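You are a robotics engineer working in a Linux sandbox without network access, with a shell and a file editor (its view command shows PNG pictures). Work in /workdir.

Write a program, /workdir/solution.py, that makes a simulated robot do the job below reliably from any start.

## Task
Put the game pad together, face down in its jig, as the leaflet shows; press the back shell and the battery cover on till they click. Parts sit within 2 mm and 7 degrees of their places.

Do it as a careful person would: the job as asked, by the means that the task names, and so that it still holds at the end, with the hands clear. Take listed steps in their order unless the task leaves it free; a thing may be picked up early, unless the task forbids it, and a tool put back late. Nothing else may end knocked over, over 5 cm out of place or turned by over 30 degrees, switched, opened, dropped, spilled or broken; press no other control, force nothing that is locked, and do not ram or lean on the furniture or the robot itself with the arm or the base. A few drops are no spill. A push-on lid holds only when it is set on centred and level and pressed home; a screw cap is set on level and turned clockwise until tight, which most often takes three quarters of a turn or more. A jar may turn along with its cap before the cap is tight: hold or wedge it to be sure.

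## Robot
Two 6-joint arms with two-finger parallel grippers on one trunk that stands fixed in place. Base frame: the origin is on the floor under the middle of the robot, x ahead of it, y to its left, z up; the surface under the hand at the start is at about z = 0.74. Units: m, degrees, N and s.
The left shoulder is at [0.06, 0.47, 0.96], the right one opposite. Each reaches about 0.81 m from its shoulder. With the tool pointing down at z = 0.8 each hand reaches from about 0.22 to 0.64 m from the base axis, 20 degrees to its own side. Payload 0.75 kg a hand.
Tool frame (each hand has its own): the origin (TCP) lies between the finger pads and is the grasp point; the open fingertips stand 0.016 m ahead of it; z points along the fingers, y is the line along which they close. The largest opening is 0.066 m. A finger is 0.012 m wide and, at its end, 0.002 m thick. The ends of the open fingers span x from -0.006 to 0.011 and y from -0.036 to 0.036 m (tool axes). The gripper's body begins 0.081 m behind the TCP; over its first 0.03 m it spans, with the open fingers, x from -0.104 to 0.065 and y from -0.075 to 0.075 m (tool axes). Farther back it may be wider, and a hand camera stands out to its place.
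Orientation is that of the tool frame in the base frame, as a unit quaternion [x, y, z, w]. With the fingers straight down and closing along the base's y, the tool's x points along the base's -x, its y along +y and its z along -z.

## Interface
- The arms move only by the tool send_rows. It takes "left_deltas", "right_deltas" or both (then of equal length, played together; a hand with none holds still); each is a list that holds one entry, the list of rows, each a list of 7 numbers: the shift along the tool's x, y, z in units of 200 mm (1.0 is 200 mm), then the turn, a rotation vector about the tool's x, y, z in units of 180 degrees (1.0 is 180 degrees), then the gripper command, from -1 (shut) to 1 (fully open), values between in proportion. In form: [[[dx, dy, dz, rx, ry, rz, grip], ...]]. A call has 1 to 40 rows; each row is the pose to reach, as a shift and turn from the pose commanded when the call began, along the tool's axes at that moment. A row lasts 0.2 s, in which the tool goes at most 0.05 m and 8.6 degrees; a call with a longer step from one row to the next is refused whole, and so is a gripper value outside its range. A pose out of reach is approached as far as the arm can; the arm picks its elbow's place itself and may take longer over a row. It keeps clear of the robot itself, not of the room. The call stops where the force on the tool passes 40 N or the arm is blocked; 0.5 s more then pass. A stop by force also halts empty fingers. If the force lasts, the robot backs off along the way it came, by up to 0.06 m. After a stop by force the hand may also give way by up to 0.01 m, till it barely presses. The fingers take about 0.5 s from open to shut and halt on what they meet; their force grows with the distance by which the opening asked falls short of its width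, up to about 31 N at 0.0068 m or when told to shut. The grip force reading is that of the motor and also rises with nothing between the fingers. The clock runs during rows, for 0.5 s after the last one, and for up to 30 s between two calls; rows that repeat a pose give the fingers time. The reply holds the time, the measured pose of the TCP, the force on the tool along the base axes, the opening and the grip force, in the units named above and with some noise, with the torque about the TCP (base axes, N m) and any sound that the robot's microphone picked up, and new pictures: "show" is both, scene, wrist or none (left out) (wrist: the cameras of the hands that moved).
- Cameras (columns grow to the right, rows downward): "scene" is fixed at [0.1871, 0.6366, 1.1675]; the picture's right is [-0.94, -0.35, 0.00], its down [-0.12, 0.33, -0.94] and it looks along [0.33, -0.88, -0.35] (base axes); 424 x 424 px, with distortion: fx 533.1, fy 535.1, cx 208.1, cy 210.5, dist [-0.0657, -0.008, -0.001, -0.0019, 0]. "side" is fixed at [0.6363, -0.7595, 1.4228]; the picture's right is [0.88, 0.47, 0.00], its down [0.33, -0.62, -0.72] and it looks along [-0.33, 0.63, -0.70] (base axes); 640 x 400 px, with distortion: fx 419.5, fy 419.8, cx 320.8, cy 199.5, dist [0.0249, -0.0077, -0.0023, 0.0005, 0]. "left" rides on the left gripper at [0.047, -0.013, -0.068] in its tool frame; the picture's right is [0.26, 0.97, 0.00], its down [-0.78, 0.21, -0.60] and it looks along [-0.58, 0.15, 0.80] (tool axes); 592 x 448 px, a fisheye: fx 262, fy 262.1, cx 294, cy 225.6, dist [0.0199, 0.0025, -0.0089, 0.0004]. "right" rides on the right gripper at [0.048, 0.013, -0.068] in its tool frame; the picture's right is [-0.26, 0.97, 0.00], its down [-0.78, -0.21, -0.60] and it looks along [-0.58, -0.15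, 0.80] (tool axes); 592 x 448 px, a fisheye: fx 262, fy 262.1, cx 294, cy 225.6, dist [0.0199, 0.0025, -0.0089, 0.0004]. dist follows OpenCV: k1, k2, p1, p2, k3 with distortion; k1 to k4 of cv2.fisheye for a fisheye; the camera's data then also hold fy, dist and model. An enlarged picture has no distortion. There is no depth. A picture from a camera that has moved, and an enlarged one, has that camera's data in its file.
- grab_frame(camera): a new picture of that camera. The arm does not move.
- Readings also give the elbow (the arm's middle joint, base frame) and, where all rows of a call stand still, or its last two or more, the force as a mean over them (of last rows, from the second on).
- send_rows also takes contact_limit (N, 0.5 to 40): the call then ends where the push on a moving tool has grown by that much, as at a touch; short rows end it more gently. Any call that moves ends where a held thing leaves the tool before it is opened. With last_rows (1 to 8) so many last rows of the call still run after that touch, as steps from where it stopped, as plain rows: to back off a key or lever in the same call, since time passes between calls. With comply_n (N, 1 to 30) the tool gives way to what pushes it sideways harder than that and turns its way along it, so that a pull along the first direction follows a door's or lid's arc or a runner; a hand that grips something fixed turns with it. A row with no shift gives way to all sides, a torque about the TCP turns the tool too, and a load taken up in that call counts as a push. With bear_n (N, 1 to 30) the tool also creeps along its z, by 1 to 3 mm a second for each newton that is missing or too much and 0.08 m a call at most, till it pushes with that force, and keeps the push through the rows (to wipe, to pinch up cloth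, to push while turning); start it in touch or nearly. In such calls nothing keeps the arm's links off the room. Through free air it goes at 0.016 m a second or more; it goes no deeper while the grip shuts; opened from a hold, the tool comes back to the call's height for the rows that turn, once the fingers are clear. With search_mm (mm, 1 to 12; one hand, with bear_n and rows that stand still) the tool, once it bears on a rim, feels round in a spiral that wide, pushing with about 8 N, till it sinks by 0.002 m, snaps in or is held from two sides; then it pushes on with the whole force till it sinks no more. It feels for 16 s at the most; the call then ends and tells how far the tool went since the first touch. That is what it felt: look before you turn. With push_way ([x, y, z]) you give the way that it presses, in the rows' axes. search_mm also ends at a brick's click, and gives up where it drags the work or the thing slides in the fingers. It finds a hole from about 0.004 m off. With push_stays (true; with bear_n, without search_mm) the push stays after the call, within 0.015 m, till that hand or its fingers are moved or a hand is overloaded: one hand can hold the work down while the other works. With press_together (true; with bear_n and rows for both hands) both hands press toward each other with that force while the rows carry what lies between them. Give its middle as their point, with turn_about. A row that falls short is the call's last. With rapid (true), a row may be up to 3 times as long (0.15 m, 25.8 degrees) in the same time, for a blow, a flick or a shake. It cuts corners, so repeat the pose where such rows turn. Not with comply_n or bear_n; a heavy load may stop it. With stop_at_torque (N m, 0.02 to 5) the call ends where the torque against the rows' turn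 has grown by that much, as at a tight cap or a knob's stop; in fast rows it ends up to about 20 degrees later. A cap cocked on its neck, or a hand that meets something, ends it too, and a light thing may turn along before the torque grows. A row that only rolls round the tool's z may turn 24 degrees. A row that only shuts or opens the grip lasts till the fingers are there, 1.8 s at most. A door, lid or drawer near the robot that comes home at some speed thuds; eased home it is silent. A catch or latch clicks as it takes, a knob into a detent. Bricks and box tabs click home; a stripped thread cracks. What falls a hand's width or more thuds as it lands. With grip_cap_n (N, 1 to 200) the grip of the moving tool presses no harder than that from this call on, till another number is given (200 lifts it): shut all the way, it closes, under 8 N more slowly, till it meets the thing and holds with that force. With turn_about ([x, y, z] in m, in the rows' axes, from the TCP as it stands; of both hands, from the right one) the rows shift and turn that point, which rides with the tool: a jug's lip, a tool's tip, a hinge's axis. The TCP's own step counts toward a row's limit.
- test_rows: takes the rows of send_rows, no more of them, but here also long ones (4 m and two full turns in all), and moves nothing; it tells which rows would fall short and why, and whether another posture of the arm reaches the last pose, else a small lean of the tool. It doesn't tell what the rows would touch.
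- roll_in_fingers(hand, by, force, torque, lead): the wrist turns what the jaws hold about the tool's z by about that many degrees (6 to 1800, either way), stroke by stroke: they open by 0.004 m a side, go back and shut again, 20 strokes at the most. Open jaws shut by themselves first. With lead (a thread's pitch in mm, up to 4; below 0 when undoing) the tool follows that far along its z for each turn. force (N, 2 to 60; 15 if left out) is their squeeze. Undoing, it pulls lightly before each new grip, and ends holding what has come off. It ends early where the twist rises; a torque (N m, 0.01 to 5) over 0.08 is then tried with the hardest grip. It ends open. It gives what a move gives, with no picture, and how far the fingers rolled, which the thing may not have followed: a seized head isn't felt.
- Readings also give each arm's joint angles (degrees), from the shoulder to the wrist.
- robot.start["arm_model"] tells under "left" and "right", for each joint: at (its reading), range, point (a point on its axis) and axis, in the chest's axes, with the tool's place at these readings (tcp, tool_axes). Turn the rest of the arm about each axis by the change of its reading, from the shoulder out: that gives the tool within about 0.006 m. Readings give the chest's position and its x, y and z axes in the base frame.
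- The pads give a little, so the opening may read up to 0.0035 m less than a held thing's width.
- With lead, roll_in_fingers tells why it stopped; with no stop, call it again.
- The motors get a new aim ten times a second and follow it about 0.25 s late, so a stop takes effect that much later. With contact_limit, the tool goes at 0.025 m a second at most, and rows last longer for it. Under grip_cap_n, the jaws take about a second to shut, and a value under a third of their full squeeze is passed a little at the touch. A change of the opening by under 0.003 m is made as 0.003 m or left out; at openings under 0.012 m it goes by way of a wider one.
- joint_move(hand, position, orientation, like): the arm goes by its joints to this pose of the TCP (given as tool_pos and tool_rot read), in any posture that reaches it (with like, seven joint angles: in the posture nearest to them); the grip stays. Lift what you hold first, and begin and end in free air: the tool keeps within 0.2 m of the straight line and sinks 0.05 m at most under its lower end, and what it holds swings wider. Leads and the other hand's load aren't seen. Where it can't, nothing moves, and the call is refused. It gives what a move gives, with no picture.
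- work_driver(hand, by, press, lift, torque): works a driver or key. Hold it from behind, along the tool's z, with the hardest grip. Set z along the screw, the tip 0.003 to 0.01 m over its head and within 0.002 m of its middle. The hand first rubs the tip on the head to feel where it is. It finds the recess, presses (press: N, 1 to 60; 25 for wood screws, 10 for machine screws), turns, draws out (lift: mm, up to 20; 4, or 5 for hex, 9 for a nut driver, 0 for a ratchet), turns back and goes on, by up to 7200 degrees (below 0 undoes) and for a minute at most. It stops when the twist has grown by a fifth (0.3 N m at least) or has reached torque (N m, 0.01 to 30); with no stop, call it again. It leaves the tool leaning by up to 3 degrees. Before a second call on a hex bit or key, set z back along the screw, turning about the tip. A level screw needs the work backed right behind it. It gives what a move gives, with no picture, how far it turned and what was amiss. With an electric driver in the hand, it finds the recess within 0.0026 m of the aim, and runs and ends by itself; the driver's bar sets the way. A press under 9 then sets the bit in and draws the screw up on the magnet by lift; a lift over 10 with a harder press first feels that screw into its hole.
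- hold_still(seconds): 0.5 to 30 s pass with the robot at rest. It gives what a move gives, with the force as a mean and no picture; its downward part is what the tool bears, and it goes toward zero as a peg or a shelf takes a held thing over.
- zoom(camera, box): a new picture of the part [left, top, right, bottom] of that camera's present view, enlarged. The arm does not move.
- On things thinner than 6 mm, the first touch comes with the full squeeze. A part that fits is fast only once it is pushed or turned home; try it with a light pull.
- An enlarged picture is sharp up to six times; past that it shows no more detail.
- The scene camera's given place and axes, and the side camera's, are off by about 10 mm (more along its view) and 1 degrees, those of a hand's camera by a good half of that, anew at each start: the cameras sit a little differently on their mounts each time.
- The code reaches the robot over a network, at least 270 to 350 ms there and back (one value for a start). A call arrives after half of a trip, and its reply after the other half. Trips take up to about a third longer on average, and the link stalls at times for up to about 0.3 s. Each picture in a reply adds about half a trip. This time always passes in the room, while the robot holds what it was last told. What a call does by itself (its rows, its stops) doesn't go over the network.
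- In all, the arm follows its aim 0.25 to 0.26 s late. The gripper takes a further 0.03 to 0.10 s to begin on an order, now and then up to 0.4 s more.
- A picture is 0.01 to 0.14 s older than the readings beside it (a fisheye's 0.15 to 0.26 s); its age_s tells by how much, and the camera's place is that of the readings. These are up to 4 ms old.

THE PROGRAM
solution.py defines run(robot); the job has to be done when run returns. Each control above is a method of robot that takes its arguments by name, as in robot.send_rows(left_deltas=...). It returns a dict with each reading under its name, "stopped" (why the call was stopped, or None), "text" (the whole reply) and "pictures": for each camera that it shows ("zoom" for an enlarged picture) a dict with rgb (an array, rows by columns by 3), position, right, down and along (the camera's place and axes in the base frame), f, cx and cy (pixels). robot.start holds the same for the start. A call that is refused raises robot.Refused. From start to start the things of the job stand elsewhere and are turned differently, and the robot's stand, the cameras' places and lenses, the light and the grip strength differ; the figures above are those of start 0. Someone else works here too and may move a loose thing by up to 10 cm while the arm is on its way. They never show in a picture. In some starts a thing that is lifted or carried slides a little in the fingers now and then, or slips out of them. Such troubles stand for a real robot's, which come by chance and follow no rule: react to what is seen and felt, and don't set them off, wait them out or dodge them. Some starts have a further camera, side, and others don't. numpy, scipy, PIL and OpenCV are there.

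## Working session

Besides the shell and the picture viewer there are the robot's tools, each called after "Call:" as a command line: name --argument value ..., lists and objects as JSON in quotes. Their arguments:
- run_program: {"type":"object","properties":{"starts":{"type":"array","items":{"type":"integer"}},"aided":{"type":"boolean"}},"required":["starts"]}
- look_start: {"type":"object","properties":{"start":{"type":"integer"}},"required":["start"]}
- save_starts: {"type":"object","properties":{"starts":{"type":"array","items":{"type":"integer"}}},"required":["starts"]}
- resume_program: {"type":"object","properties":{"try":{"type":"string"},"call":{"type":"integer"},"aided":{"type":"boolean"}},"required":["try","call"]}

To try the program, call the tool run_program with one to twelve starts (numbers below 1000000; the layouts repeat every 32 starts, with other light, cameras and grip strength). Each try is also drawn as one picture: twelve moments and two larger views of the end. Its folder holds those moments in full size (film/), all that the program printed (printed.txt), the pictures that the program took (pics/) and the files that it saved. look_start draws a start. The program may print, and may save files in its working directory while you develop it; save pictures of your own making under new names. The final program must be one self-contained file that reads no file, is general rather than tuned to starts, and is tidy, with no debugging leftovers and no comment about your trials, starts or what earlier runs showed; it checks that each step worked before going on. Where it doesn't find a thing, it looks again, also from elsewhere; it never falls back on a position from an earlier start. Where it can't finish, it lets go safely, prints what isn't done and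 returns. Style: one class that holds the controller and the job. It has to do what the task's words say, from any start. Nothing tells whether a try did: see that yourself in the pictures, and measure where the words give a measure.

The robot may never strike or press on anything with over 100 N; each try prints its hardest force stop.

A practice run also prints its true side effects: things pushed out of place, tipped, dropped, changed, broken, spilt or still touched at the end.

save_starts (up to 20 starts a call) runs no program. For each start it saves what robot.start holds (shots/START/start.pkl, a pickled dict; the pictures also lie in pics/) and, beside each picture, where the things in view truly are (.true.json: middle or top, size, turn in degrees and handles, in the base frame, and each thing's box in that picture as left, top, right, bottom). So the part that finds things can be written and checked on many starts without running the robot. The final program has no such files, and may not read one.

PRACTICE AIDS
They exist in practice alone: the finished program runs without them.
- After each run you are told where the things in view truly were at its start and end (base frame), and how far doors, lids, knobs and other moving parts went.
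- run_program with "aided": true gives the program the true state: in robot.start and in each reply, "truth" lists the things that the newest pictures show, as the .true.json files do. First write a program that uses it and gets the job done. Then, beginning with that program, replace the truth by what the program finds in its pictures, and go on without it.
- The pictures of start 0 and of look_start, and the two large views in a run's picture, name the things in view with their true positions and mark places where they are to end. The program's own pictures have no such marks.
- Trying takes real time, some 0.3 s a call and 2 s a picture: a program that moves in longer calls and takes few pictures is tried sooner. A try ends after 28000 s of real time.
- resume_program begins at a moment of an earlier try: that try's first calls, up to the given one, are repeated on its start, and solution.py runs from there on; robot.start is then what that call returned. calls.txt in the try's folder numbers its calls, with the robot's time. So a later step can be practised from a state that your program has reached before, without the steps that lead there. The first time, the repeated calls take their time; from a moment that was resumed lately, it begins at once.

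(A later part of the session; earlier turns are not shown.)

```bash
cd /workdir && sed -n 420,800p core.py
```

```text
        return np.array([pose(start[:3, 3] + shift * share,
                              rotation((0, 0, swing * share)) @ start[:3, :3] @ rotation(tilt * share))
                         for share in (1 - np.cos(np.linspace(0, np.pi, count + 1)[1:])) / 2])

    def route(self, arm, waypoints, pace):
        """Joint angles along straight lines through the hand poses."""
        path = [arm.q]
        for start, end in zip([self.hand_pose(arm), *waypoints], waypoints):
            for hand in self.line(arm, start, end, pace):
                q = self.joints_for(arm, hand, path[-1])
                path += list(np.linspace(path[-1], q, int(np.abs(q - path[-1]).max() / 0.2) + 2)[1:])
        return path

    def follow(self, arm, path, touching):
        """Take the joints along a path.

        The aim leads each joint by its friction. At the end it goes to the middle of the dead
        band, where the joint does not creep. Free moves also refine the dead band's model.
        """
        aims, lead = [], np.zeros(6)
        for before, q in zip(path, path[1:]):
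            sag, band = self.dead_band(arm, q)
            lead = np.clip(lead + 15 * (q - before), -band, band)
            if not aims:
                aims.append(before - sag + 0.8 * lead)
            aims.append(q - sag + lead)
        aims += [aims[-1], path[-1] - sag]
        reply = self.send(arm, [self.forward(arm, q)[0] for q in aims])
        if not touching and not reply['stopped']:
            miss = np.clip(arm.q - path[-1], -0.006, 0.006)
            arm.bias += 0.15 * miss
            arm.slack = np.clip(arm.slack - 0.05 * miss * lead / band, -0.001, 0.003)
        return reply

    def move(self, arm, *waypoints, pace=35, touching=False):
        return self.follow(arm, self.route(arm, waypoints, pace), touching)

    def creep(self, arm, goal, point, joints, touching=False, stir=0, drift=(0, 0)):
        """Make a small move with only some joints, while friction holds the others.

        The point that rides with the hand goes where the goal pose has it; the wrist alone cannot
        set its height. With stir, the wrist then feels round in a spiral, out to that radius and
        back, and makes up for the drift that the soft arm shows when it presses on something.
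        """
        hand = self.hand_pose(arm)
        now = apply(hand @ inv(goal), point)
        tool, jacobian = self.forward(arm, arm.q + arm.errors[:6])
        jacobian[:3] += np.cross(jacobian[3:].T, now - tool[:3, 3]).T

        def turns(change, moving):
            weights = np.array([1, 1, SHOULDER in moving, 12, 12, 60])
            return np.eye(6)[:, moving] @ np.linalg.pinv((jacobian[:, moving].T * weights).T) @ (change * weights)

        end = arm.q + turns(np.r_[point - now, hand[:3, :3] @ difference(hand, goal)[3:]], joints)
        path = list(np.linspace(arm.q, end, int(norm(point - now) / 1.5) + 2))
        if stir:
            turn = np.arange(32) / 8
            spiral = stir * np.interp(turn, (0, 1.5, 4), (0.3, 1, 0.1)) * np.exp(2j * np.pi * turn) - complex(*drift)
            path += [end + turns(np.r_[spot.real, spot.imag, np.zeros(4)], WRIST) for spot in spiral]
        return self.follow(arm, path, touching)

    def raised(self, arm, hand, height):
        """The hand pose lifted to that height above the table, and drawn in as far as the arm's length requires."""
        lifted = flat(z=max(0, self.table + height - hand[2, 3])) @ hand
        excess = max(0, self.reach(arm, lifted) - max(self.reach(arm, hand), MAX_REACH))
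        inward = (arm.shoulder - hand[:3, 3])[:2]
        return flat(*excess * inward / norm(inward)) @ lifted

    def travel(self, arm, goal, height=CROSSING):
        """Go to a pose, crossing the table with the fingertips at least that far above it.

        Where the wrist cannot swing straight round, it takes an easy posture on the way.
        """
        here = self.hand_pose(arm)
        if norm((goal - here)[:2, 3]) < 15 and norm(difference(here, goal)[3:]) < 0.2:
            height = max(here[2, 3], goal[2, 3]) - self.table
        start, end = (self.raised(arm, hand, height) for hand in (here, goal))
        try:
            self.move(arm, start, end, goal)
        except Unreachable:
            middle = self.easiest_hand((start + end)[:3, 3] / 2 + (0, 0, 50), 0, [arm])[1]
            self.move(arm, start, middle, end, goal)

    def set_grip(self, arm, opening, **options):
        arm.grip = float(np.clip(opening, 0, FULL_OPENING))
        self.send(arm, [arm.aim], **options)

    def park(self, arm):
        self.travel(arm, downward((310, arm.side * 330, self.table + 190), 0, 0), 130)

    # ------------------------------------------------------------------------ pictures

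    def photograph(self, arm, points=None):
        """A picture from the hand camera: the whole view, or enlarged round the given points."""
        if points is None:
            picture = self.robot.grab_frame(camera=arm.name)['pictures'][arm.name]
        else:
            wide = self.robot.start['pictures'][arm.name]
            height, width = wide['rgb'].shape[:2]
            pixels = self.project(Record(lens=wide), apply(inv(self.camera_pose(arm, arm.q)), points))
            low, high = np.clip([pixels.min(0), pixels.max(0)], (60, 0), (width - 60, height))
            half = np.clip((high - low).max() / 2, 50, height / 2 - 20)
            centre = np.clip((low + high) / 2, half, np.subtract((width, height), half))
            box = [int(value) for value in np.r_[centre - half, centre + half]]
            picture = self.robot.zoom(camera=arm.name, box=box)['pictures']['zoom']
        return Record(arm=arm, q=arm.q, opening=arm.opening, lens=picture, rgb=picture['rgb'].astype(np.float32))

    @staticmethod
    def project(view, points):
        """The pixels of points that are given in the camera's frame."""
        lens = view.lens
        if lens.get('model') == 'fisheye':
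            radius = np.maximum(norm(points[..., :2], axis=-1), 1e-9)
            angle = np.arctan2(radius, points[..., 2])
            scale = angle * np.polyval([*lens['dist'][::-1], 1], angle ** 2) / radius
        else:
            scale = 1 / np.maximum(points[..., 2], 1e-3)
        return points[..., :2] * scale[..., None] * lens['f'] + (lens['cx'], lens['cy'])

    @staticmethod
    def sample(image, pixels, border=cv2.BORDER_REPLICATE):
        return cv2.remap(image, pixels.astype(np.float32), None, cv2.INTER_LINEAR, borderMode=border)

    @staticmethod
    def tints(rgb, blur=1.0):
        """The logarithms of red over green, of blue over green and of the brightness."""
        levels = np.log(cv2.GaussianBlur(rgb, (0, 0), blur) + 4)
        return np.dstack([levels[..., 0] - levels[..., 1], levels[..., 2] - levels[..., 1], levels.mean(2)])

    @staticmethod
    def commonest_tint(tints):
        """The tint that prevails among the bright pixels, which is the table's."""
        bright = tints[tints[:, 2] > np.percentile(tints[:, 2], 90) - 0.6]
        tint = np.median(bright, axis=0)
        for _ in range(5):
            tint = np.median(bright[norm(bright[:, :2] - tint[:2], axis=1) < 0.06], axis=0)
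        return tint

    @staticmethod
    def colour_map(tints, colour):
        """How well each pixel matches a colour, from 0 to 1. The tints are relative to the table's."""
        red, blue, light = np.moveaxis(tints, 2, 0)
        warm = red - blue
        return {
            'table': lambda: ramp(np.hypot(red, blue), 0.05, 0.03) * ramp(light, -0.7, -0.5),
            'teal': lambda: ramp(red, -0.07, -0.16) * ramp(blue - 0.25 * red, -0.05, 0),
            'green': lambda: ramp(red, -0.04, -0.14) * ramp(blue - 0.25 * red, -0.02, -0.07),
            'orange': lambda: ramp(red, 0.16, 0.26) * ramp(red + 0.7 * blue, 0.04, 0.1),
            'yellow': lambda: ramp(blue, -0.18, -0.3) * ramp(red + 0.6 * blue, 0, -0.05),
            'cream': lambda: ramp(warm + 0.4 * light.clip(0), 0.11, 0.17) * ramp(warm, 0.45, 0.35) * ramp(red, 0, 0.04),
            'white': lambda: ramp(red, 0.015, 0.035) * ramp(warm, 0.25, 0.15) * ramp(light, -0.5, -0.3),
            'dark': lambda: (ramp(light - 12 * red.clip(0, 0.05), -0.7, -0.85) * ramp(red, -0.14, -0.05)
                             * ramp(warm, 0.35, 0.2)),
        }[colour]().astype(np.float32)

    # ------------------------------------------------------------------------ fitting shapes to pictures

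    @staticmethod
    def fingers(opening, length=60, margin=0.0):
        """The ends of both fingers, as bodies in the hand's frame."""
        corners = []
        for back in (-margin, length):
            near, far = 5.03 + 0.194 * back + margin, -5.03 - 0.342 * back - margin
            inner = opening / 2 - 0.08 + 0.095 * back - margin
            outer = opening / 2 + 1.42 + 0.459 * back + margin
            corners += [(x, y, -back) for x in (near, far) for y in (inner, outer)]
        return [solid(np.multiply(corners, (1, side, 1))) for side in (1, -1)]

    @staticmethod
    def hidden(body, eye, points, behind=False):
        """Which points the body hides from the eye; with behind, also those that it stands behind."""
        normals, offsets = body.planes[:, :3], body.planes[:, 3] + 0.05
        slopes = (points - eye) @ normals.T
        crossings = -(normals @ eye + offsets) / np.where(np.abs(slopes) < 1e-9, 1e-9, slopes)
        enter = np.where(slopes < 0, crossings, 0).max(1)
        leave = np.where(slopes >= 0, crossings, np.inf).min(1)
        return enter < (leave if behind else np.minimum(leave, 1))

    def visible_edges(self, view, shape, placed, obstacles):
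        """Points on the shape's edges that the camera sees at that pose in its frame.

        Returns the points, their pixels, the edges' normals in the picture (pointing away from
        the part's colour) and their types: 0 for an outline, 1 for a mark, 2 for a crease.
        """
        loops = []
        for body in shape.solids:
            rays = apply(placed, body.points)
            image = np.float32(rays[:, :2] / rays[:, 2:].clip(1))
            loops.append((body.points[cv2.convexHull(image, clockwise=True, returnPoints=False)[:, 0]], 0))
        loops += [(loop[::-1], 1) for loop in shape.marks] + [(loop, 2) for loop in shape.creases]
        points, ahead, types = [], [], []
        for loop, kind in loops:
            loop = np.vstack([loop, loop[:1]])
            along = np.r_[0, np.cumsum(norm(np.diff(loop, axis=0), axis=1))]
            places = np.linspace(0.03, along[-1], int(np.clip(along[-1] / 0.8, 12, 200)), endpoint=False)
            for target, offset in ((points, 0), (ahead, 0.02)):
                target.append(np.transpose([np.interp(places + offset, along, column) for column in loop.T]))
            types.append(np.full(len(places), kind))
        points, ahead, types = np.vstack(points), np.vstack(ahead), np.concatenate(types)
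        in_camera = apply(placed, points)
        pixels = self.project(view, in_camera)
        tangents = self.project(view, apply(placed, ahead)) - pixels
        normals = tangents[:, ::-1] * (-1, 1) / norm(tangents, axis=1)[:, None].clip(1e-9)
        seen = ((pixels > 4) & (pixels < np.subtract(view.rgb.shape[1::-1], 4))).all(1)
        for bodies, frame, behind in [(shape.solids, placed, False), *obstacles]:
            for body in bodies:
                if not body.hollow and seen.any():
                    seen[seen] = ~self.hidden(body, inv(frame)[:3, 3], apply(inv(frame), in_camera[seen]), behind)
        return points[seen], pixels[seen], normals[seen], types[seen]

    def edge_offsets(self, image, pixels, normals, radius):
        """How far along its normal each edge truly lies, in pixels, and how distinct it is."""
        offsets = np.linspace(-1.3, 1.3, 41) * radius[:, None]
        profiles = np.mean([self.sample(image, (pixels + side * normals[:, ::-1] * (1, -1))[:, None]
                                        + offsets[..., None] * normals[:, None]) for side in (-1.5, 0, 1.5)], axis=0)
        if image.ndim == 2:
            response = ndimage.correlate1d(profiles, np.r_[np.ones(5), 0, -np.ones(5)] / 5, axis=1).clip(0)
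        else:
            slopes = norm(np.gradient(profiles, axis=1), axis=2) / (offsets[:, 1:2] - offsets[:, :1])
            response = np.sqrt(slopes / 10)
        peaks = (response[:, 1:-1] >= response[:, 2:]) & (response[:, 1:-1] > response[:, :-2])
        nearness = np.exp(-(offsets / radius[:, None]) ** 2 * (0.5 if image.ndim == 2 else 1.0))
        scores = (response * nearness)[:, 1:-1] * peaks
        rows, best = np.arange(len(pixels)), scores.argmax(1) + 1
        before, top, after = (response[rows, best + i] for i in (-1, 0, 1))
        fraction = np.clip(0.5 * (before - after) / np.minimum(before - 2 * top + after, -1e-6), -1, 1)
        return offsets[rows, best] + fraction * 0.065 * radius, ramp(top, 0.2, 0.6) * (scores.max(1) > 0)

    def refine(self, view, shape, start, guess, covariance, stages, obstacles):
        """Pull a shape's pose onto the picture's edges, in stages of (image, search radius).

        Returns the pose, the share of edge points that match and how many more match than miss.
        """
        placed, prior = start, inv(covariance)
        for image, radius in stages:
            points, pixels, normals, types = self.visible_edges(view, shape, placed, obstacles)
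            if len(points) < 15:
                return Record(pose=guess, match=0.0, support=-np.inf)
            reach = np.maximum(radius * view.lens['f'] / apply(placed, points)[:, 2], 2.5)
            offsets, strength = self.edge_offsets(image, pixels, normals, reach)
            if image.ndim == 2:
                strength *= types <= (radius <= 4)
            strength *= min(1, (8 if radius > 1 else 50) / len(points))
            jacobian = np.transpose([((self.project(view, apply(placed @ step(change), points)) - pixels)
                                      * normals).sum(1) for change in np.eye(6) * 1e-4]) * 1e4
            noise, change, pull = np.maximum(reach / 5, 0.7), np.zeros(6), prior @ difference(guess, placed)
            for softness in (4, 2, 1, 1, 1):
                misses = (offsets - jacobian @ change) / noise
                weights = strength / (1 + (misses / softness) ** 2) / noise ** 2
                change = np.linalg.solve((jacobian.T * weights) @ jacobian + prior, jacobian.T @ (weights * offsets) - pull)
            placed = placed @ step(change)
        matched = (strength > 0.3 * strength.max()) & (np.abs(misses) < 1.5)
        change = difference(guess, placed)
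        return Record(pose=placed, match=matched.mean(), support=(2 * matched - 1).sum() - change @ prior @ change / 2)

    def fit(self, view, shape, colour, guess, covariance, obstacles=(), turns=(0,)):
        """Fit a shape to a picture, from a guess of its pose in the camera's frame.

        One search first follows the border of the part's colour, another only sharp edges. The
        better one is tried again at each of the turns (degrees) that the part may have. Besides
        what refine gives, the result tells how much of the part's top has the right colour.
        """
        tints = self.tints(view.rgb, 1.5)
        tints -= np.r_[view.arm.white[:2], np.percentile(tints[..., 2], 80)].astype(np.float32)
        colours = self.colour_map(tints, colour)
        edges = cv2.GaussianBlur(np.sqrt(view.rgb / view.rgb.mean() * 30000), (0, 0), 0.8)
        doubt = np.sqrt(np.diag(covariance))
        widest = min(3 * doubt[:3].max() + doubt[3:].max() * shape.size[0], 0.7 * shape.size[0])
        fine = [(edges, radius) for radius in (1.2, 0.8, 0.5, 0.35, 0.3)]
        searches = [[(colours, radius) for radius in (30, 15, 15, 8, 8, 4, 4, 2) if radius <= widest],
                    [(edges, radius) for radius in (4, 4, 2.5, 2) if radius <= widest]]
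        best = max((self.refine(view, shape, guess, guess, covariance, stages, obstacles)
                    for stages in [searches[0] + fine, searches[1] + fine, fine[1:]]), key=lambda result: result.support)
        others = [self.refine(view, shape, best.pose @ flat(yaw=turn), guess @ flat(yaw=turn), covariance, fine, obstacles)
                  for turn in turns[1:]]
        best = max([best, *others], key=lambda result: result.support)
        _, pixels, normals, types = self.visible_edges(view, shape, best.pose, obstacles)
        inside = (pixels - normals * 1.5 * view.lens['f'] / best.pose[2, 3])[types == 0]
        best.tone = 1.0
        if len(inside):
            rim, middle = self.sample(colours, np.array([inside, (inside + inside.mean(0)) / 2])).mean(1)
            best.tone = min(rim, middle + 0.15)
        return best

    def finger_obstacles(self, view):
        return [(self.fingers(view.opening, margin=0.8), view.arm.tips, True)]

    @staticmethod
    def corners(shape, margin):
        length, width, height = shape.size
        return np.vstack([outline(length + 2 * margin, width + 2 * margin, width / 4 + margin, z, corner_points=3)
                          for z in (-margin / 2, height + margin / 2)])

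    # ------------------------------------------------------------------------ finding things on the table

    def top_view(self, view, height):
        """The tints of a wide picture, laid flat on a level at that height above the table."""
        cells = np.moveaxis(np.indices(MAP_SIZE), 0, 2) + MAP_CORNER
        points = apply(inv(self.camera_pose(view.arm, view.q)), np.dstack([cells, np.full(MAP_SIZE, self.table + height)]))
        tints = self.tints(self.sample(view.rgb, self.project(view, points), cv2.BORDER_CONSTANT))
        tints -= view.arm.white.astype(np.float32)
        bare = (np.hypot(tints[..., 0], tints[..., 1]) < 0.04) & (tints[..., 2] > -0.8)
        coarse = np.float32([np.where(bare, tints[..., 2], 0)[::4, ::4], bare[::4, ::4]])
        total, count = ndimage.gaussian_filter(coarse, (0, 6, 6))
        tints[..., 2] -= cv2.resize(total / (count + 1e-3), MAP_SIZE[::-1])
        return tints

    def detect(self, view, kinds):
        """Patches in a wide picture that have the colour and size of these kinds of part.

        A plausible one also has the expected details and lies on the bare table or on the rest.
        """
        tints = self.top_view(view, 8)
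        eye = self.camera_pose(view.arm, view.q)[:3, 3]
        table = self.colour_map(tints, 'table')
        ground, on_table = (np.zeros(MAP_SIZE), True) if self.mat is None else (self.ground_map(None), self.mat.any(1)[:, None])
        found = []
        for kind in kinds:
            shape, colour = SHAPES[KINDS[kind][0]], KINDS[kind][1]
            mask = (self.colour_map(tints, colour) > 0.5) & on_table
            if kind == 'cover' and self.fitted:
                rays = apply(self.shell.pose, block(150, 62, 15, 10, 35).points) - eye
                mask &= ~self.footprint(eye + rays * (self.table + 8 - eye[2]) / rays[:, 2:])
            mask = ndimage.binary_opening(mask, iterations=6 if kind == 'direction key' else 2)
            for contour in cv2.findContours(mask.astype(np.uint8), cv2.RETR_EXTERNAL, cv2.CHAIN_APPROX_NONE)[0]:
                (column, row), sides, angle = cv2.minAreaRect(contour)
                centre = np.add((row, column), MAP_CORNER)
                slant = norm(centre - eye[:2]) / (eye[2] - self.table)
                base = min(self.map_value(ground, centre), 40)
                size = (np.sort(sides)[::-1] + 1) * (1 - max(base - 8, 0) / (eye[2] - self.table))
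                excess = (size - shape.size[:2]) / (5 + 0.09 * np.array(shape.size[:2]))
                excess /= np.where(excess > 0, 1 + slant, 1)
                fill = cv2.contourArea(contour) / max(sides[0] * sides[1], 1)
                if abs(excess[0]) > 1.3 or not -2.5 < excess[1] < 1.5 or fill < 0.45 or slant > 2:
                    continue
                patch = cv2.drawContours(np.zeros(MAP_SIZE, np.uint8), [contour], 0, 1, -1)
                distance = cv2.distanceTransform(1 - patch, cv2.DIST_L2, 3)
                surround, beyond = (table[(distance > near) & (distance < near + 6)].mean() for near in (4, 28))
                pierced = (norm(np.argwhere(patch > mask) - (row, column), axis=1) > 25).sum() > 25
                light = tints[cv2.erode(patch, np.ones((9, 9))) > 0, 2]
                plausible = np.abs(excess).max() < 1 and fill > 0.6 and {
                    'rubber': len(light) and np.median(light) - light.min() > 0.5, 'board': True,
                    'front shell': pierced and beyond > 0.45 and surround < 0.65,
                    'back shell': surround > 0.45 and not pierced}.get(kind, surround > 0.45)
                if kind in ('rubber', 'board') and surround < 0.75:
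                    base = max(base, REST_HEIGHT)
                seen_at = base + (17 if kind == 'front shell' else 0.55 * shape.size[2])
                centre += (eye[:2] - centre) * (seen_at - 8) / (eye[2] - self.table - 8)
                yaw = 90 - angle if sides[0] > sides[1] else -angle
                found.append(Record(kind=kind, shape=shape, colour=colour, pose=flat(*centre, self.table + base, yaw),
                                    plausible=plausible, doubt=slant + norm(excess) + 3 * (not plausible)))
        return found

    def front_shells(self, views):
        found = [part for view in views for part in self.detect(view, ['front shell']) if part.plausible]
        return sorted(found, key=lambda part: part.doubt)

    @staticmethod
    def same(part, other):
        """Whether two records stand for one thing."""
        return (other.colour == part.colour and (part.kind, other.kind) != ('cover', 'back shell')
                and norm((other.pose - part.pose)[:2, 3]) < 4 + other.shape.size[1] / 2)

    @staticmethod
    def overlap(part, other):
        """Whether two records claim the same room."""
        return norm((other.pose - part.pose)[:2, 3]) < (part.shape.size[1] + other.shape.size[1]) / 2

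    def unknown_parts(self, views, kinds):
        """What may be parts of these kinds in the wide pictures and is not yet known, the likeliest first."""
        found = []
        for part in sorted((part for view in views for part in self.detect(view, kinds)), key=lambda part: part.doubt):
            known = any(self.same(part, other) for other in self.fitted + self.parts + found)
            if not known and (self.mat is None or self.map_value(self.mat, part.pose[:3, 3])):
                found.append(part)
        return found

    def overviews(self, arm, shift):
        """Wide pictures of the arm's side of the table, from places that are shifted forward and outward."""
        views = []
        for x, y, heading, tilt in [(350, 70, 25, 0), (440, 130, 10, 10), (440, 300, 0, 5), (350, 300, -5, 0)]:
```

```bash
cd /workdir && sed -n 800,1170p core.py
```

```text
        for x, y, heading, tilt in [(350, 70, 25, 0), (440, 130, 10, 10), (440, 300, 0, 5), (350, 300, -5, 0)]:
            place = (x + shift[0], arm.side * (y + shift[1]), self.table + 170)
            self.travel(arm, downward(place, -arm.side * heading, tilt), 130)
            views.append(self.photograph(arm))
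        if arm.white is None:
            arm.white = self.commonest_tint(self.tints(views[0].rgb)[60:260, 200:400].reshape(-1, 3))
        return views

    def map_clutter(self, views):
        """Map the work area. What is not bare table stands low within it, and tall beyond the table's borders."""
        bare = np.max([self.colour_map(self.top_view(view, 0), 'table') for view in views], axis=0) > 0.5
        bare = ndimage.binary_opening(bare, iterations=3) | self.footprint(apply(self.shell.pose, outline(220, 105, 5, 0)))
        whole = bare.copy()
        for part in self.parts:
            raised = part.pose[2, 3] > self.table + 4
            patch = self.footprint(apply(part.pose, self.corners(part.shape, 35 if raised else 14)))
            whole |= patch & (part.shape.size[0] > 40)
            bare |= patch & (not raised)
        labels = ndimage.label(whole)[0]
        whole = ndimage.binary_fill_holes(labels == np.bincount(labels[whole]).argmax())
        distances = norm(np.moveaxis(np.indices(MAP_SIZE), 0, 2) + MAP_CORNER - self.shell.pose[:2, 3], axis=2)
        low = ndimage.binary_opening(whole & ~bare, iterations=4)
        near_edge = np.flatnonzero(whole.sum(1) > 300)[0]
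        whole[:near_edge + 20] = whole[near_edge + 20]
        self.mat = ndimage.binary_erosion(whole, iterations=10) & (distances < WORK_RADIUS)
        self.mat[:near_edge] = False
        labels = ndimage.label(self.mat)[0]
        self.mat = labels == np.bincount(labels[self.mat]).argmax()
        whole[:near_edge + 20] = True
        self.clutter = np.clip(2.5 * ndimage.distance_transform_edt(~whole), (REST_HEIGHT - 2) * low, 130)

    def survey(self, views):
        """Note the loose parts and the clutter round the jig. Returns whether all the parts were seen."""
        self.parts, self.mat = [], None
        off_jig = self.height_map(None, 3) == 0
        self.parts = [part for part in self.unknown_parts(views, list(KINDS)[1:])
                      if part.plausible and self.map_value(off_jig, part.pose[:3, 3])]
        self.map_clutter(views)
        self.parts = [part for part in self.parts if self.map_value(self.mat, part.pose[:3, 3])]
        return not Counter(task.kind for task in STEPS) - Counter(part.kind for part in self.parts)

    # ------------------------------------------------------------------------ calibration

    def measure_fingers(self, arm):
        """Find the fingertips in the camera's frame, which also tells where the camera truly sits."""
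        self.set_grip(arm, 30)
        shape = Record(size=(30, 30, 1), solids=self.fingers(arm.opening, length=45), marks=[], creases=[])
        ends = np.array([(x, y, z) for x in (-9, 9) for y in (-27, 27) for z in (6, -14)])
        results = []
        for x, y in [(400, 170), (340, 90), (420, 60), (330, 230)]:
            self.travel(arm, downward((x, arm.side * y, self.table + 110), -arm.side * 50, 0), 110)
            view = self.photograph(arm, apply(self.hand_pose(arm), ends))
            results += [self.fit(view, shape, 'dark', flat(z=depth) @ arm.tips, spread(9, 9, 9, 0.8, 0.8)) for depth in (0, 12, -12)]
            best = max(results, key=lambda result: result.support)
            if best.match > 0.95:
                break
        if best.match < FAIR_MATCH:
            raise RuntimeError(f'the {arm.name} camera does not get a clear view of its fingers')
        arm.mount, arm.tips = arm.mount @ arm.tips @ inv(best.pose), best.pose
        self.set_grip(arm, FULL_OPENING)

    def viewpoints(self, arm):
        """Hand poses, varied in heading and tilt, from which the camera sees the front shell."""
        centre = apply(self.shell.pose, np.array([0, 0, 17]))
        azimuth = np.degrees(self.bearings(arm, self.shell.pose)[0])
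        camera = inv(arm.tips)
        ray = camera[:3, :3] @ (0, -0.28, 0.96)
        poses = []
        for turn, tilts, nearest in [(0, (25, 35, 45), 170), (45, (10, 25, 40), 190), (25, (35, 45), 280),
                                     (-25, (40, 45), 200), (-45, (10, 25, 40), 190), (0, (0, 10, 20, 30), 200)]:
            options = [downward(centre, azimuth + turn, tilt) @ pose(-camera[:3, 3] - distance * ray)
                       for tilt in tilts for distance in range(nearest, nearest + 150, 25)]
            poses += [hand for hand in options if self.strain(arm, hand) < 8 and hand[0, 3] > 240][:1]
        return poses

    def solve_calibration(self):
        """Fit the errors of both arms, and the front shell's place, to all sightings of that shell."""
        doubts = np.tile(np.r_[np.radians([1, 1.2, 1.2, 2.5, 2, 3]), 1.5, 1.5, 1.5, np.radians([0.4] * 3)], 2)
        noise = np.repeat([0.5, np.radians(0.15)], 3)

        def residuals(values):
            errors, shell = dict(zip(('left', 'right'), values[:24].reshape(2, 12))), flat(*values[24:])
            misses = [difference(shell, self.camera_pose(arm, q, errors[arm.name]) @ seen) / noise
                      for arm, q, seen in self.sightings]
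            return np.r_[np.ravel(misses), values[:24] / doubts, (values[26] - TABLE_HEIGHT) / 3]

        shell = self.shell.pose
        start = np.r_[self.arms[0].errors, self.arms[1].errors, shell[:3, 3], np.degrees(np.arctan2(shell[1, 0], shell[0, 0]))]
        values = least_squares(residuals, start, x_scale=np.r_[doubts, 5, 5, 5, 1], loss='soft_l1', f_scale=2).x
        self.arms[0].errors, self.arms[1].errors = values[:24].reshape(2, 12)
        self.shell.pose, self.table = flat(*values[24:]), values[26]

    def calibrate(self, arm):
        """Learn the arm's errors by looking at the front shell from several sides."""
        count, shell = 0, self.shell
        near, far = spread(5, 5, 5, 1.5, 2), spread(20, 20, 25, 4, 5)
        for hand in self.viewpoints(arm) * 2:
            self.travel(arm, hand, 90)
            guess = shell.pose if count else (self.front_shells([self.photograph(arm)]) + [shell])[0].pose
            view = self.photograph(arm, apply(guess, self.corners(shell.shape, 15)))
            camera = self.camera_pose(arm, view.q)
            results = (self.fit(view, shell.shape, 'teal', inv(camera) @ guess @ flat(z=rise, yaw=turn), doubt,
                                self.finger_obstacles(view), (0, 180))
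                       for doubt, rise, turn in [(near, 0, 0), (far, 0, 0), (far, 0, 180), (far, -15, 0), (far, 15, 180)])
            result = next((result for result in results if result.match > 0.8), None)
            if result:
                if not self.sightings:
                    shell.pose = camera @ result.pose
                self.sightings.append((arm, view.q, result.pose))
                self.solve_calibration()
                count += 1
                if count == 6:
                    break
        if count < 3:
            raise RuntimeError(f'the {arm.name} camera does not get a clear view of the front shell')

    def prepare(self):
        """Look over the table, calibrate both arms and find the parts."""
        views = []
        for arm in self.arms:
            self.take_aim(arm)
            self.park(arm)
        for shift in VIEW_SHIFTS:
            for arm in self.arms:
                self.clear_way(arm)
                views += self.overviews(arm, shift)
                if shift is VIEW_SHIFTS[0]:
                    self.measure_fingers(arm)
            shells = self.front_shells(views)
            if shells:
                break
        else:
            raise RuntimeError('the front shell is not to be seen')
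        self.shell = shells[0]
        for arm in self.arms:
            self.clear_way(arm)
            self.calibrate(arm)
        if not self.survey(views):
            for arm in self.arms:
                self.clear_way(arm)
                views += self.overviews(arm, VIEW_SHIFTS[1])
            self.survey(views)

    # ------------------------------------------------------------------------ planning

    @staticmethod
    def map_cells(points):
        return np.clip(np.rint(points[..., :2] - MAP_CORNER).astype(int), 0, np.subtract(MAP_SIZE, 1))

    def map_value(self, layer, points):
        cells = self.map_cells(points)
        return layer[cells[..., 0], cells[..., 1]]

    def footprint(self, points):
        """The map's cells under the convex body round some points."""
        hull = cv2.convexHull(self.map_cells(points)[:, ::-1].astype(np.int32))
        return cv2.fillConvexPoly(np.zeros(MAP_SIZE, np.uint8), hull, 1) > 0

    def height_map(self, without, margin):
        """How high the jig and the parts but one stand above the table, widened by the margin."""
        heights = np.zeros(MAP_SIZE, np.float32)
        bodies = [apply(self.shell.pose, points) for points in JIG]
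        others = [apply(part.pose, body.points) for part in self.fitted + self.parts if part is not without
                  for body in part.shape.solids]
        for index, points in enumerate(bodies + others):
            layer = self.footprint(points)
            top = points[:, 2].max() - self.table
            heights[layer] = top if index < len(bodies) else np.maximum(heights[layer], top)
        return cv2.dilate(heights, disc(margin))

    def ground_map(self, without):
        """How high a part would lie that has fallen there."""
        return np.maximum(self.height_map(without, 0), self.clutter)

    def needed_lift(self, heights, hands, closed, opened, load=()):
        """How much higher the hand and the points of its load would have to be to touch nothing, between two openings."""
        back, across = np.reshape(np.meshgrid([0, 3, 7, 12, 20, 35, 60], np.linspace(0, 1, 5)), (2, -1))
        x = 5 + 0.194 * back - across * (10 + 0.536 * back)
        fingers = [(x, side * (opened / 2 + 1.5 + 0.46 * back), -back) for side in (1, -1)]
        fingers += [(x[back == 0], np.full(5, side * closed / 2), np.zeros(5)) for side in (1, -1)]
        body = [(x, y, z) for x in (-104, -50, 0, 65) for y in (-75, -35, 0, 35, 75) for z in (-97, -160, -240)]
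        body += [(60, y, -80) for y in (-25, 0, 25)] + list(load)
        points = np.einsum('...ij,nj->...ni', hands[..., :3, :3], np.vstack([np.hstack(fingers).T, body])) + hands[..., None, :3, 3]
        return (self.map_value(heights, points) + self.table - points[..., 2]).max(-1)

    @staticmethod
    def grips(part, stretched):
        """The ways to hold a part: the hand's pose in the part's frame, and what speaks against each.

        A stretched arm takes it nearer its end and with the fingers leaning farther.
        """
        force, levels, sides = GRIPS[KINDS[part.kind][0]]
        grips = []
        for level in levels:
            for heading, width, shift in sides:
                if stretched and part.shape.size[0] > 31:
                    shift -= min((sum(part.shape.size[:2]) - width) / 4, 22 if shift else 14)
                for tilt in range(0, 55 if stretched else 45, 5):
                    ahead = shift - 5 + 0.12 * tilt + 5 * np.cos(np.radians(tilt))
                    hand = flat(yaw=heading) @ downward((ahead, 0, level + 5 * np.sin(np.radians(tilt))), 0, tilt)
                    cost = ((tilt - 10) / 15) ** 2 + (shift / 20) ** 2 + 3 * (level != levels[0]) + 8 * (width < 12)
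                    grips.append(Record(hand=hand, width=width, level=level, force=force, cost=cost))
        return grips

    def crowding(self, part, hands, widths, gap, limit):
        """What speaks against hand poses for want of room; infinite if they need a lift over the limit."""
        widths = np.broadcast_to(widths, hands.shape[:-2])
        costs = np.zeros(widths.shape)
        maps = [self.height_map(part, margin) for margin in (1, 3, 6)] + [self.clutter]
        for width in np.unique(widths):
            chosen = widths == width
            tight, near, wide, tall = (self.needed_lift(heights, hands[chosen], width, min(width + gap, FULL_OPENING)).clip(0)
                                       for heights in maps)
            costs[chosen] = np.where(tight > limit, np.inf, 0.5 * tight + 0.4 * near + 0.15 * wide + 0.3 * (tall - 2).clip(0))
        return costs

    def spare_places(self, part):
        """Poses on the bare table where the part can be laid down to be gripped anew."""
        free = ndimage.distance_transform_edt(self.mat & (self.height_map(part, 0) + self.clutter < 1))
        turns = [0] if part.shape is SHAPES['button'] else ALL_ROUND
        places = [flat(x, y, self.table, yaw) for x in range(270, 500, 20) for y in range(-280, 300, 20)
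                  if self.map_value(free, np.array([x, y])) > part.shape.size[1] * 0.7 + 20 for yaw in turns]
        places = np.array(places).reshape(-1, 4, 4)
        rims = np.einsum('pij,nj->pni', places[:, :3, :3], outline(*part.shape.size[:2], 1, 0)) + places[:, None, :3, 3]
        return places[self.map_value(free, rims).min(1) > 12]

    def seats(self, task):
        return np.array([task.seat @ flat(yaw=turn) for turn in task.turns])

    def plan(self, part, task):
        """The best arm and grip for the part, and a spare place to take it to if it cannot go straight to its seat."""
        if lean(part.pose) > TOPPLED:
            return self.plan_righting(part)
        return self.plan_upright(part, task, stretched=False) or self.plan_upright(part, task, stretched=True)

    def plan_upright(self, part, task, stretched):
        """A plan for a part that lies the right way up. A stretched arm only fetches it nearer."""
        grips = self.grips(part, stretched)
        hands, costs, widths, levels = (np.array([getattr(grip, name) for grip in grips]) for name in ('hand', 'cost', 'width', 'level'))
        raised = part.pose[2, 3] > self.table + 4
        picks = flat(z=0 if raised else self.table - part.pose[2, 3]) @ part.pose @ hands
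        puts = self.base_of(task).pose @ self.seats(task)[:, None] @ hands
        pick_costs = costs + self.crowding(part, picks, widths, PICK_GAP, 1.5) + 30 * (raised & (levels == 0))
        put_costs = self.crowding(part, puts, widths, RELEASE_GAP, task.entry - 2.5)
        picking = np.array([pick_costs + self.strain(arm, picks, LEEWAY * stretched) for arm in self.arms])
        putting = np.array([(put_costs + self.strain(arm, puts)).min(0) for arm in self.arms])
        direct = np.where(stretched, np.inf, picking + putting)
        arm, grip = np.unravel_index(direct.argmin(), direct.shape)
        best = Record(cost=direct.min(), arm=self.arms[arm], grip=grips[grip], spare=None)
        if best.cost > RELAY_COST:
            places = self.spare_places(part)
            resting = np.array([self.strain(arm, places[:, None] @ hands) for arm in self.arms])
            first = resting + picking[:, None]
            second = resting + np.where(levels < 0, np.inf, costs + putting)[:, None]
            totals = first.min((0, 2), initial=np.inf) + second.min((0, 2), initial=np.inf) + RELAY_COST
            if totals.min(initial=np.inf) < best.cost:
                place = totals.argmin()
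                arm, grip = np.unravel_index(first[:, place].argmin(), picking.shape)
                best = Record(cost=totals.min(), arm=self.arms[arm], grip=grips[grip], spare=places[place])
        return best if np.isfinite(best.cost) else None

    def toppled_grips(self, part):
        """The ways to hold a part that is not upright: hand poses, widths and what speaks against each."""
        shape, heights = part.shape, self.height_map(part, 1)
        round_part = shape.size[0] == shape.size[1]
        axis = np.cross(part.pose[:3, 2], (0, 0, 1)) if round_part else part.pose[:3, 0]
        centre, grips = apply(part.pose, np.array([0, 0, 0.65 * shape.size[2]])), []
        for turn in range(0, 360, 30):
            heading = np.degrees(np.arctan2(axis[1], axis[0])) + turn
            hands = np.array([downward(centre, heading, tilt) @ flat(z=2) for tilt in RIGHTING_TILTS])
            width = round(np.ptp(surface(shape, part.pose) @ hands[0, :3, 1]))
            lifts = (self.needed_lift(heights, hands, width, width + PICK_GAP) + 1).clip(0)
            askew = turn % 90 > 0 and not (round_part and lean(part.pose) > 160)
            grips += [(flat(z=lift) @ hand, width, lift + 70 * askew)
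                      for hand, lift in zip(hands, lifts) if lift < 7 and 0.6 * shape.size[0] < width < FULL_OPENING - PICK_GAP]
        return grips

    def plan_righting(self, part):
        """A plan to turn a toppled part upright and to lay it down so.

        The wrist swings farthest sideways. Where it cannot right the part at once, it lays it on
        its side with its top pointing that way.
        """
        grips = self.toppled_grips(part)
        if not grips:
            return None
        picks, widths, costs = map(np.array, zip(*grips))
        pick_costs = costs + self.crowding(part, picks, widths, PICK_GAP, 1.5)
        spots = np.unique(self.spare_places(part)[:, :3, 3], axis=0)[::4] + (0, 0, 7)
        puts = np.array([downward((0, 0, 0), heading, tilt) for heading in range(-150, 180, 30) for tilt in RIGHTING_TILTS])
        puts = np.concatenate([pose(spot) @ puts for spot in spots])
        put_costs = self.crowding(part, puts, widths.max(), RELEASE_GAP, 0) + norm((puts - part.pose)[:, :2, 3], axis=1) / 200
        tops = np.einsum('pij,kj->pki', puts[:, :3, :3], (inv(picks) @ part.pose)[:, :3, 2])
        leans, facing = np.degrees(np.arccos(tops[..., 2].clip(-1, 1))), np.arctan2(tops[..., 1], tops[..., 0])
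        settled = np.select([leans < 15, leans < 115], [0, 80], 180)
        plans = []
        for arm in self.arms:
            distance = norm(puts[:, :2, 3] - arm.shoulder[:2], axis=1)[:, None]
            awkward = 15 * np.cos(facing - self.bearings(arm, puts)[0][:, None]) ** 2 + 15 * ramp(distance, 450, 600)
            totals = ((settled + np.abs(leans - settled)) / 2 + awkward * (settled > 0)
                      + pick_costs + self.strain(arm, picks) + (put_costs + self.strain(arm, puts))[:, None])
            put, pick = np.unravel_index(totals.argmin(), totals.shape)
            grip = Record(hand=inv(part.pose) @ picks[pick], width=widths[pick], level=None, force=GRIPS[KINDS[part.kind][0]][0])
            place = puts[put] @ inv(grip.hand)
            place[2, 3] += self.table - surface(part.shape, place)[:, 2].min()
            plans.append(Record(cost=totals.min(), arm=arm, grip=grip, spare=place))
        best = min(plans, key=lambda plan: plan.cost)
        return best if np.isfinite(best.cost) else None

    def best_seat(self, arm, part, task):
        """The turn of the seat that suits the part as it sits in the hand, or None if none does."""
        seats = self.seats(task)
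        hands = self.base_of(task).pose @ seats @ inv(arm.held)
        costs = self.crowding(part, hands, arm.width, RELEASE_GAP, task.entry - 2) + self.strain(arm, hands, 12)
        return seats[costs.argmin()] if np.isfinite(costs.min()) else None

    def base_of(self, task):
        return next(part for part in [self.shell, *self.fitted] if part.kind == task.base)

    # ------------------------------------------------------------------------ close looks

    def cross_turn(self, view, placed, obstacles, doubt):
        """By how many degrees to turn the key so that the cross under its disc lies on sharp edges."""
        image = cv2.GaussianBlur(np.sqrt(view.rgb / view.rgb.mean() * 30000), (0, 0), 1.2).mean(2)
        turns, scores = np.arange(-45, 45), []
        for turn in turns:
            points, pixels, normals, _ = self.visible_edges(view, SHAPES['key'], placed @ flat(yaw=turn), obstacles)
            low = points[:, 2] < 7.5
            scores.append(0)
            if low.any():
                levels = self.sample(image, pixels[low, None] + np.c_[-4:5:2] * normals[low, None])
                sharpness = np.abs(levels @ (0, -1, 0, 1, 0)) - np.abs(levels @ (-1, 1, 0, -1, 1))
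                scores[-1] = (np.sqrt(sharpness.clip(0, 9)) - 1).sum()
        return turns[np.argmax(scores - np.minimum(np.radians(turns) ** 2 / doubt / 2, 8))]

    def shows_dots(self, view, placed):
        """Whether a rubber has its black dots up."""
        spots = np.array([np.c_[DIAMOND, np.full(4, 3.25)], outline(20, 20, 0, 2.5, corner_points=1)])
        dots, between = self.sample(self.tints(view.rgb)[..., 2], self.project(view, apply(placed, spots)))
        return between.max() - np.median(dots) > 0.6

    def surroundings(self, part, camera):
        """The bodies that may hide a part, with their poses in the camera's frame."""
        others = [other for other in [self.shell, *self.fitted, *self.parts]
                  if other is not part and norm(other.pose[:3, 3] - part.pose[:3, 3]) < 150]
        obstacles = [(other.shape.solids, inv(camera) @ other.pose, False) for other in others]
        if part is not self.shell:
            obstacles.append(([FLOOR], inv(camera) @ self.shell.pose, False))
        return obstacles

    def close_up(self, arm, part, margin):
        return self.photograph(arm, apply(part.pose, self.corners(part.shape, margin)))

    def sight(self, view, part, guess, doubt, turns=(0,)):
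        """Fit a part to a picture. The guess and the result's pose are in the base frame."""
        camera = self.camera_pose(view.arm, view.q)
        obstacles = self.finger_obstacles(view) + self.surroundings(part, camera)
        result = self.fit(view, part.shape, part.colour, inv(camera) @ guess, doubt, obstacles, turns)
        if part.kind == 'direction key' and doubt[5, 5] > np.radians(2.5) ** 2 and result.tone > 0.3:
            turned = result.pose @ flat(yaw=self.cross_turn(view, result.pose, obstacles, doubt[5, 5]))
            result = self.fit(view, part.shape, part.colour, turned, spread(0.5, 0.5, 0.5, 0.3, 0.5), obstacles)
        coloured = result.tone > (0.85 if part.colour == 'teal' else 0.4)
        likely = coloured and (part.kind != 'rubber' or self.shows_dots(view, result.pose))
        result.good, result.fair = (likely and result.match > least for least in (GOOD_MATCH, FAIR_MATCH))
        result.pose = camera @ result.pose
        return result

    def sight_base(self, view, task):
        """The pose of what a step's part goes onto, as this picture has it."""
        base = self.base_of(task)
        result = self.sight(view, base, base.pose, spread(0.7, 0.7, 0.7, 0.2, 0.25))
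```

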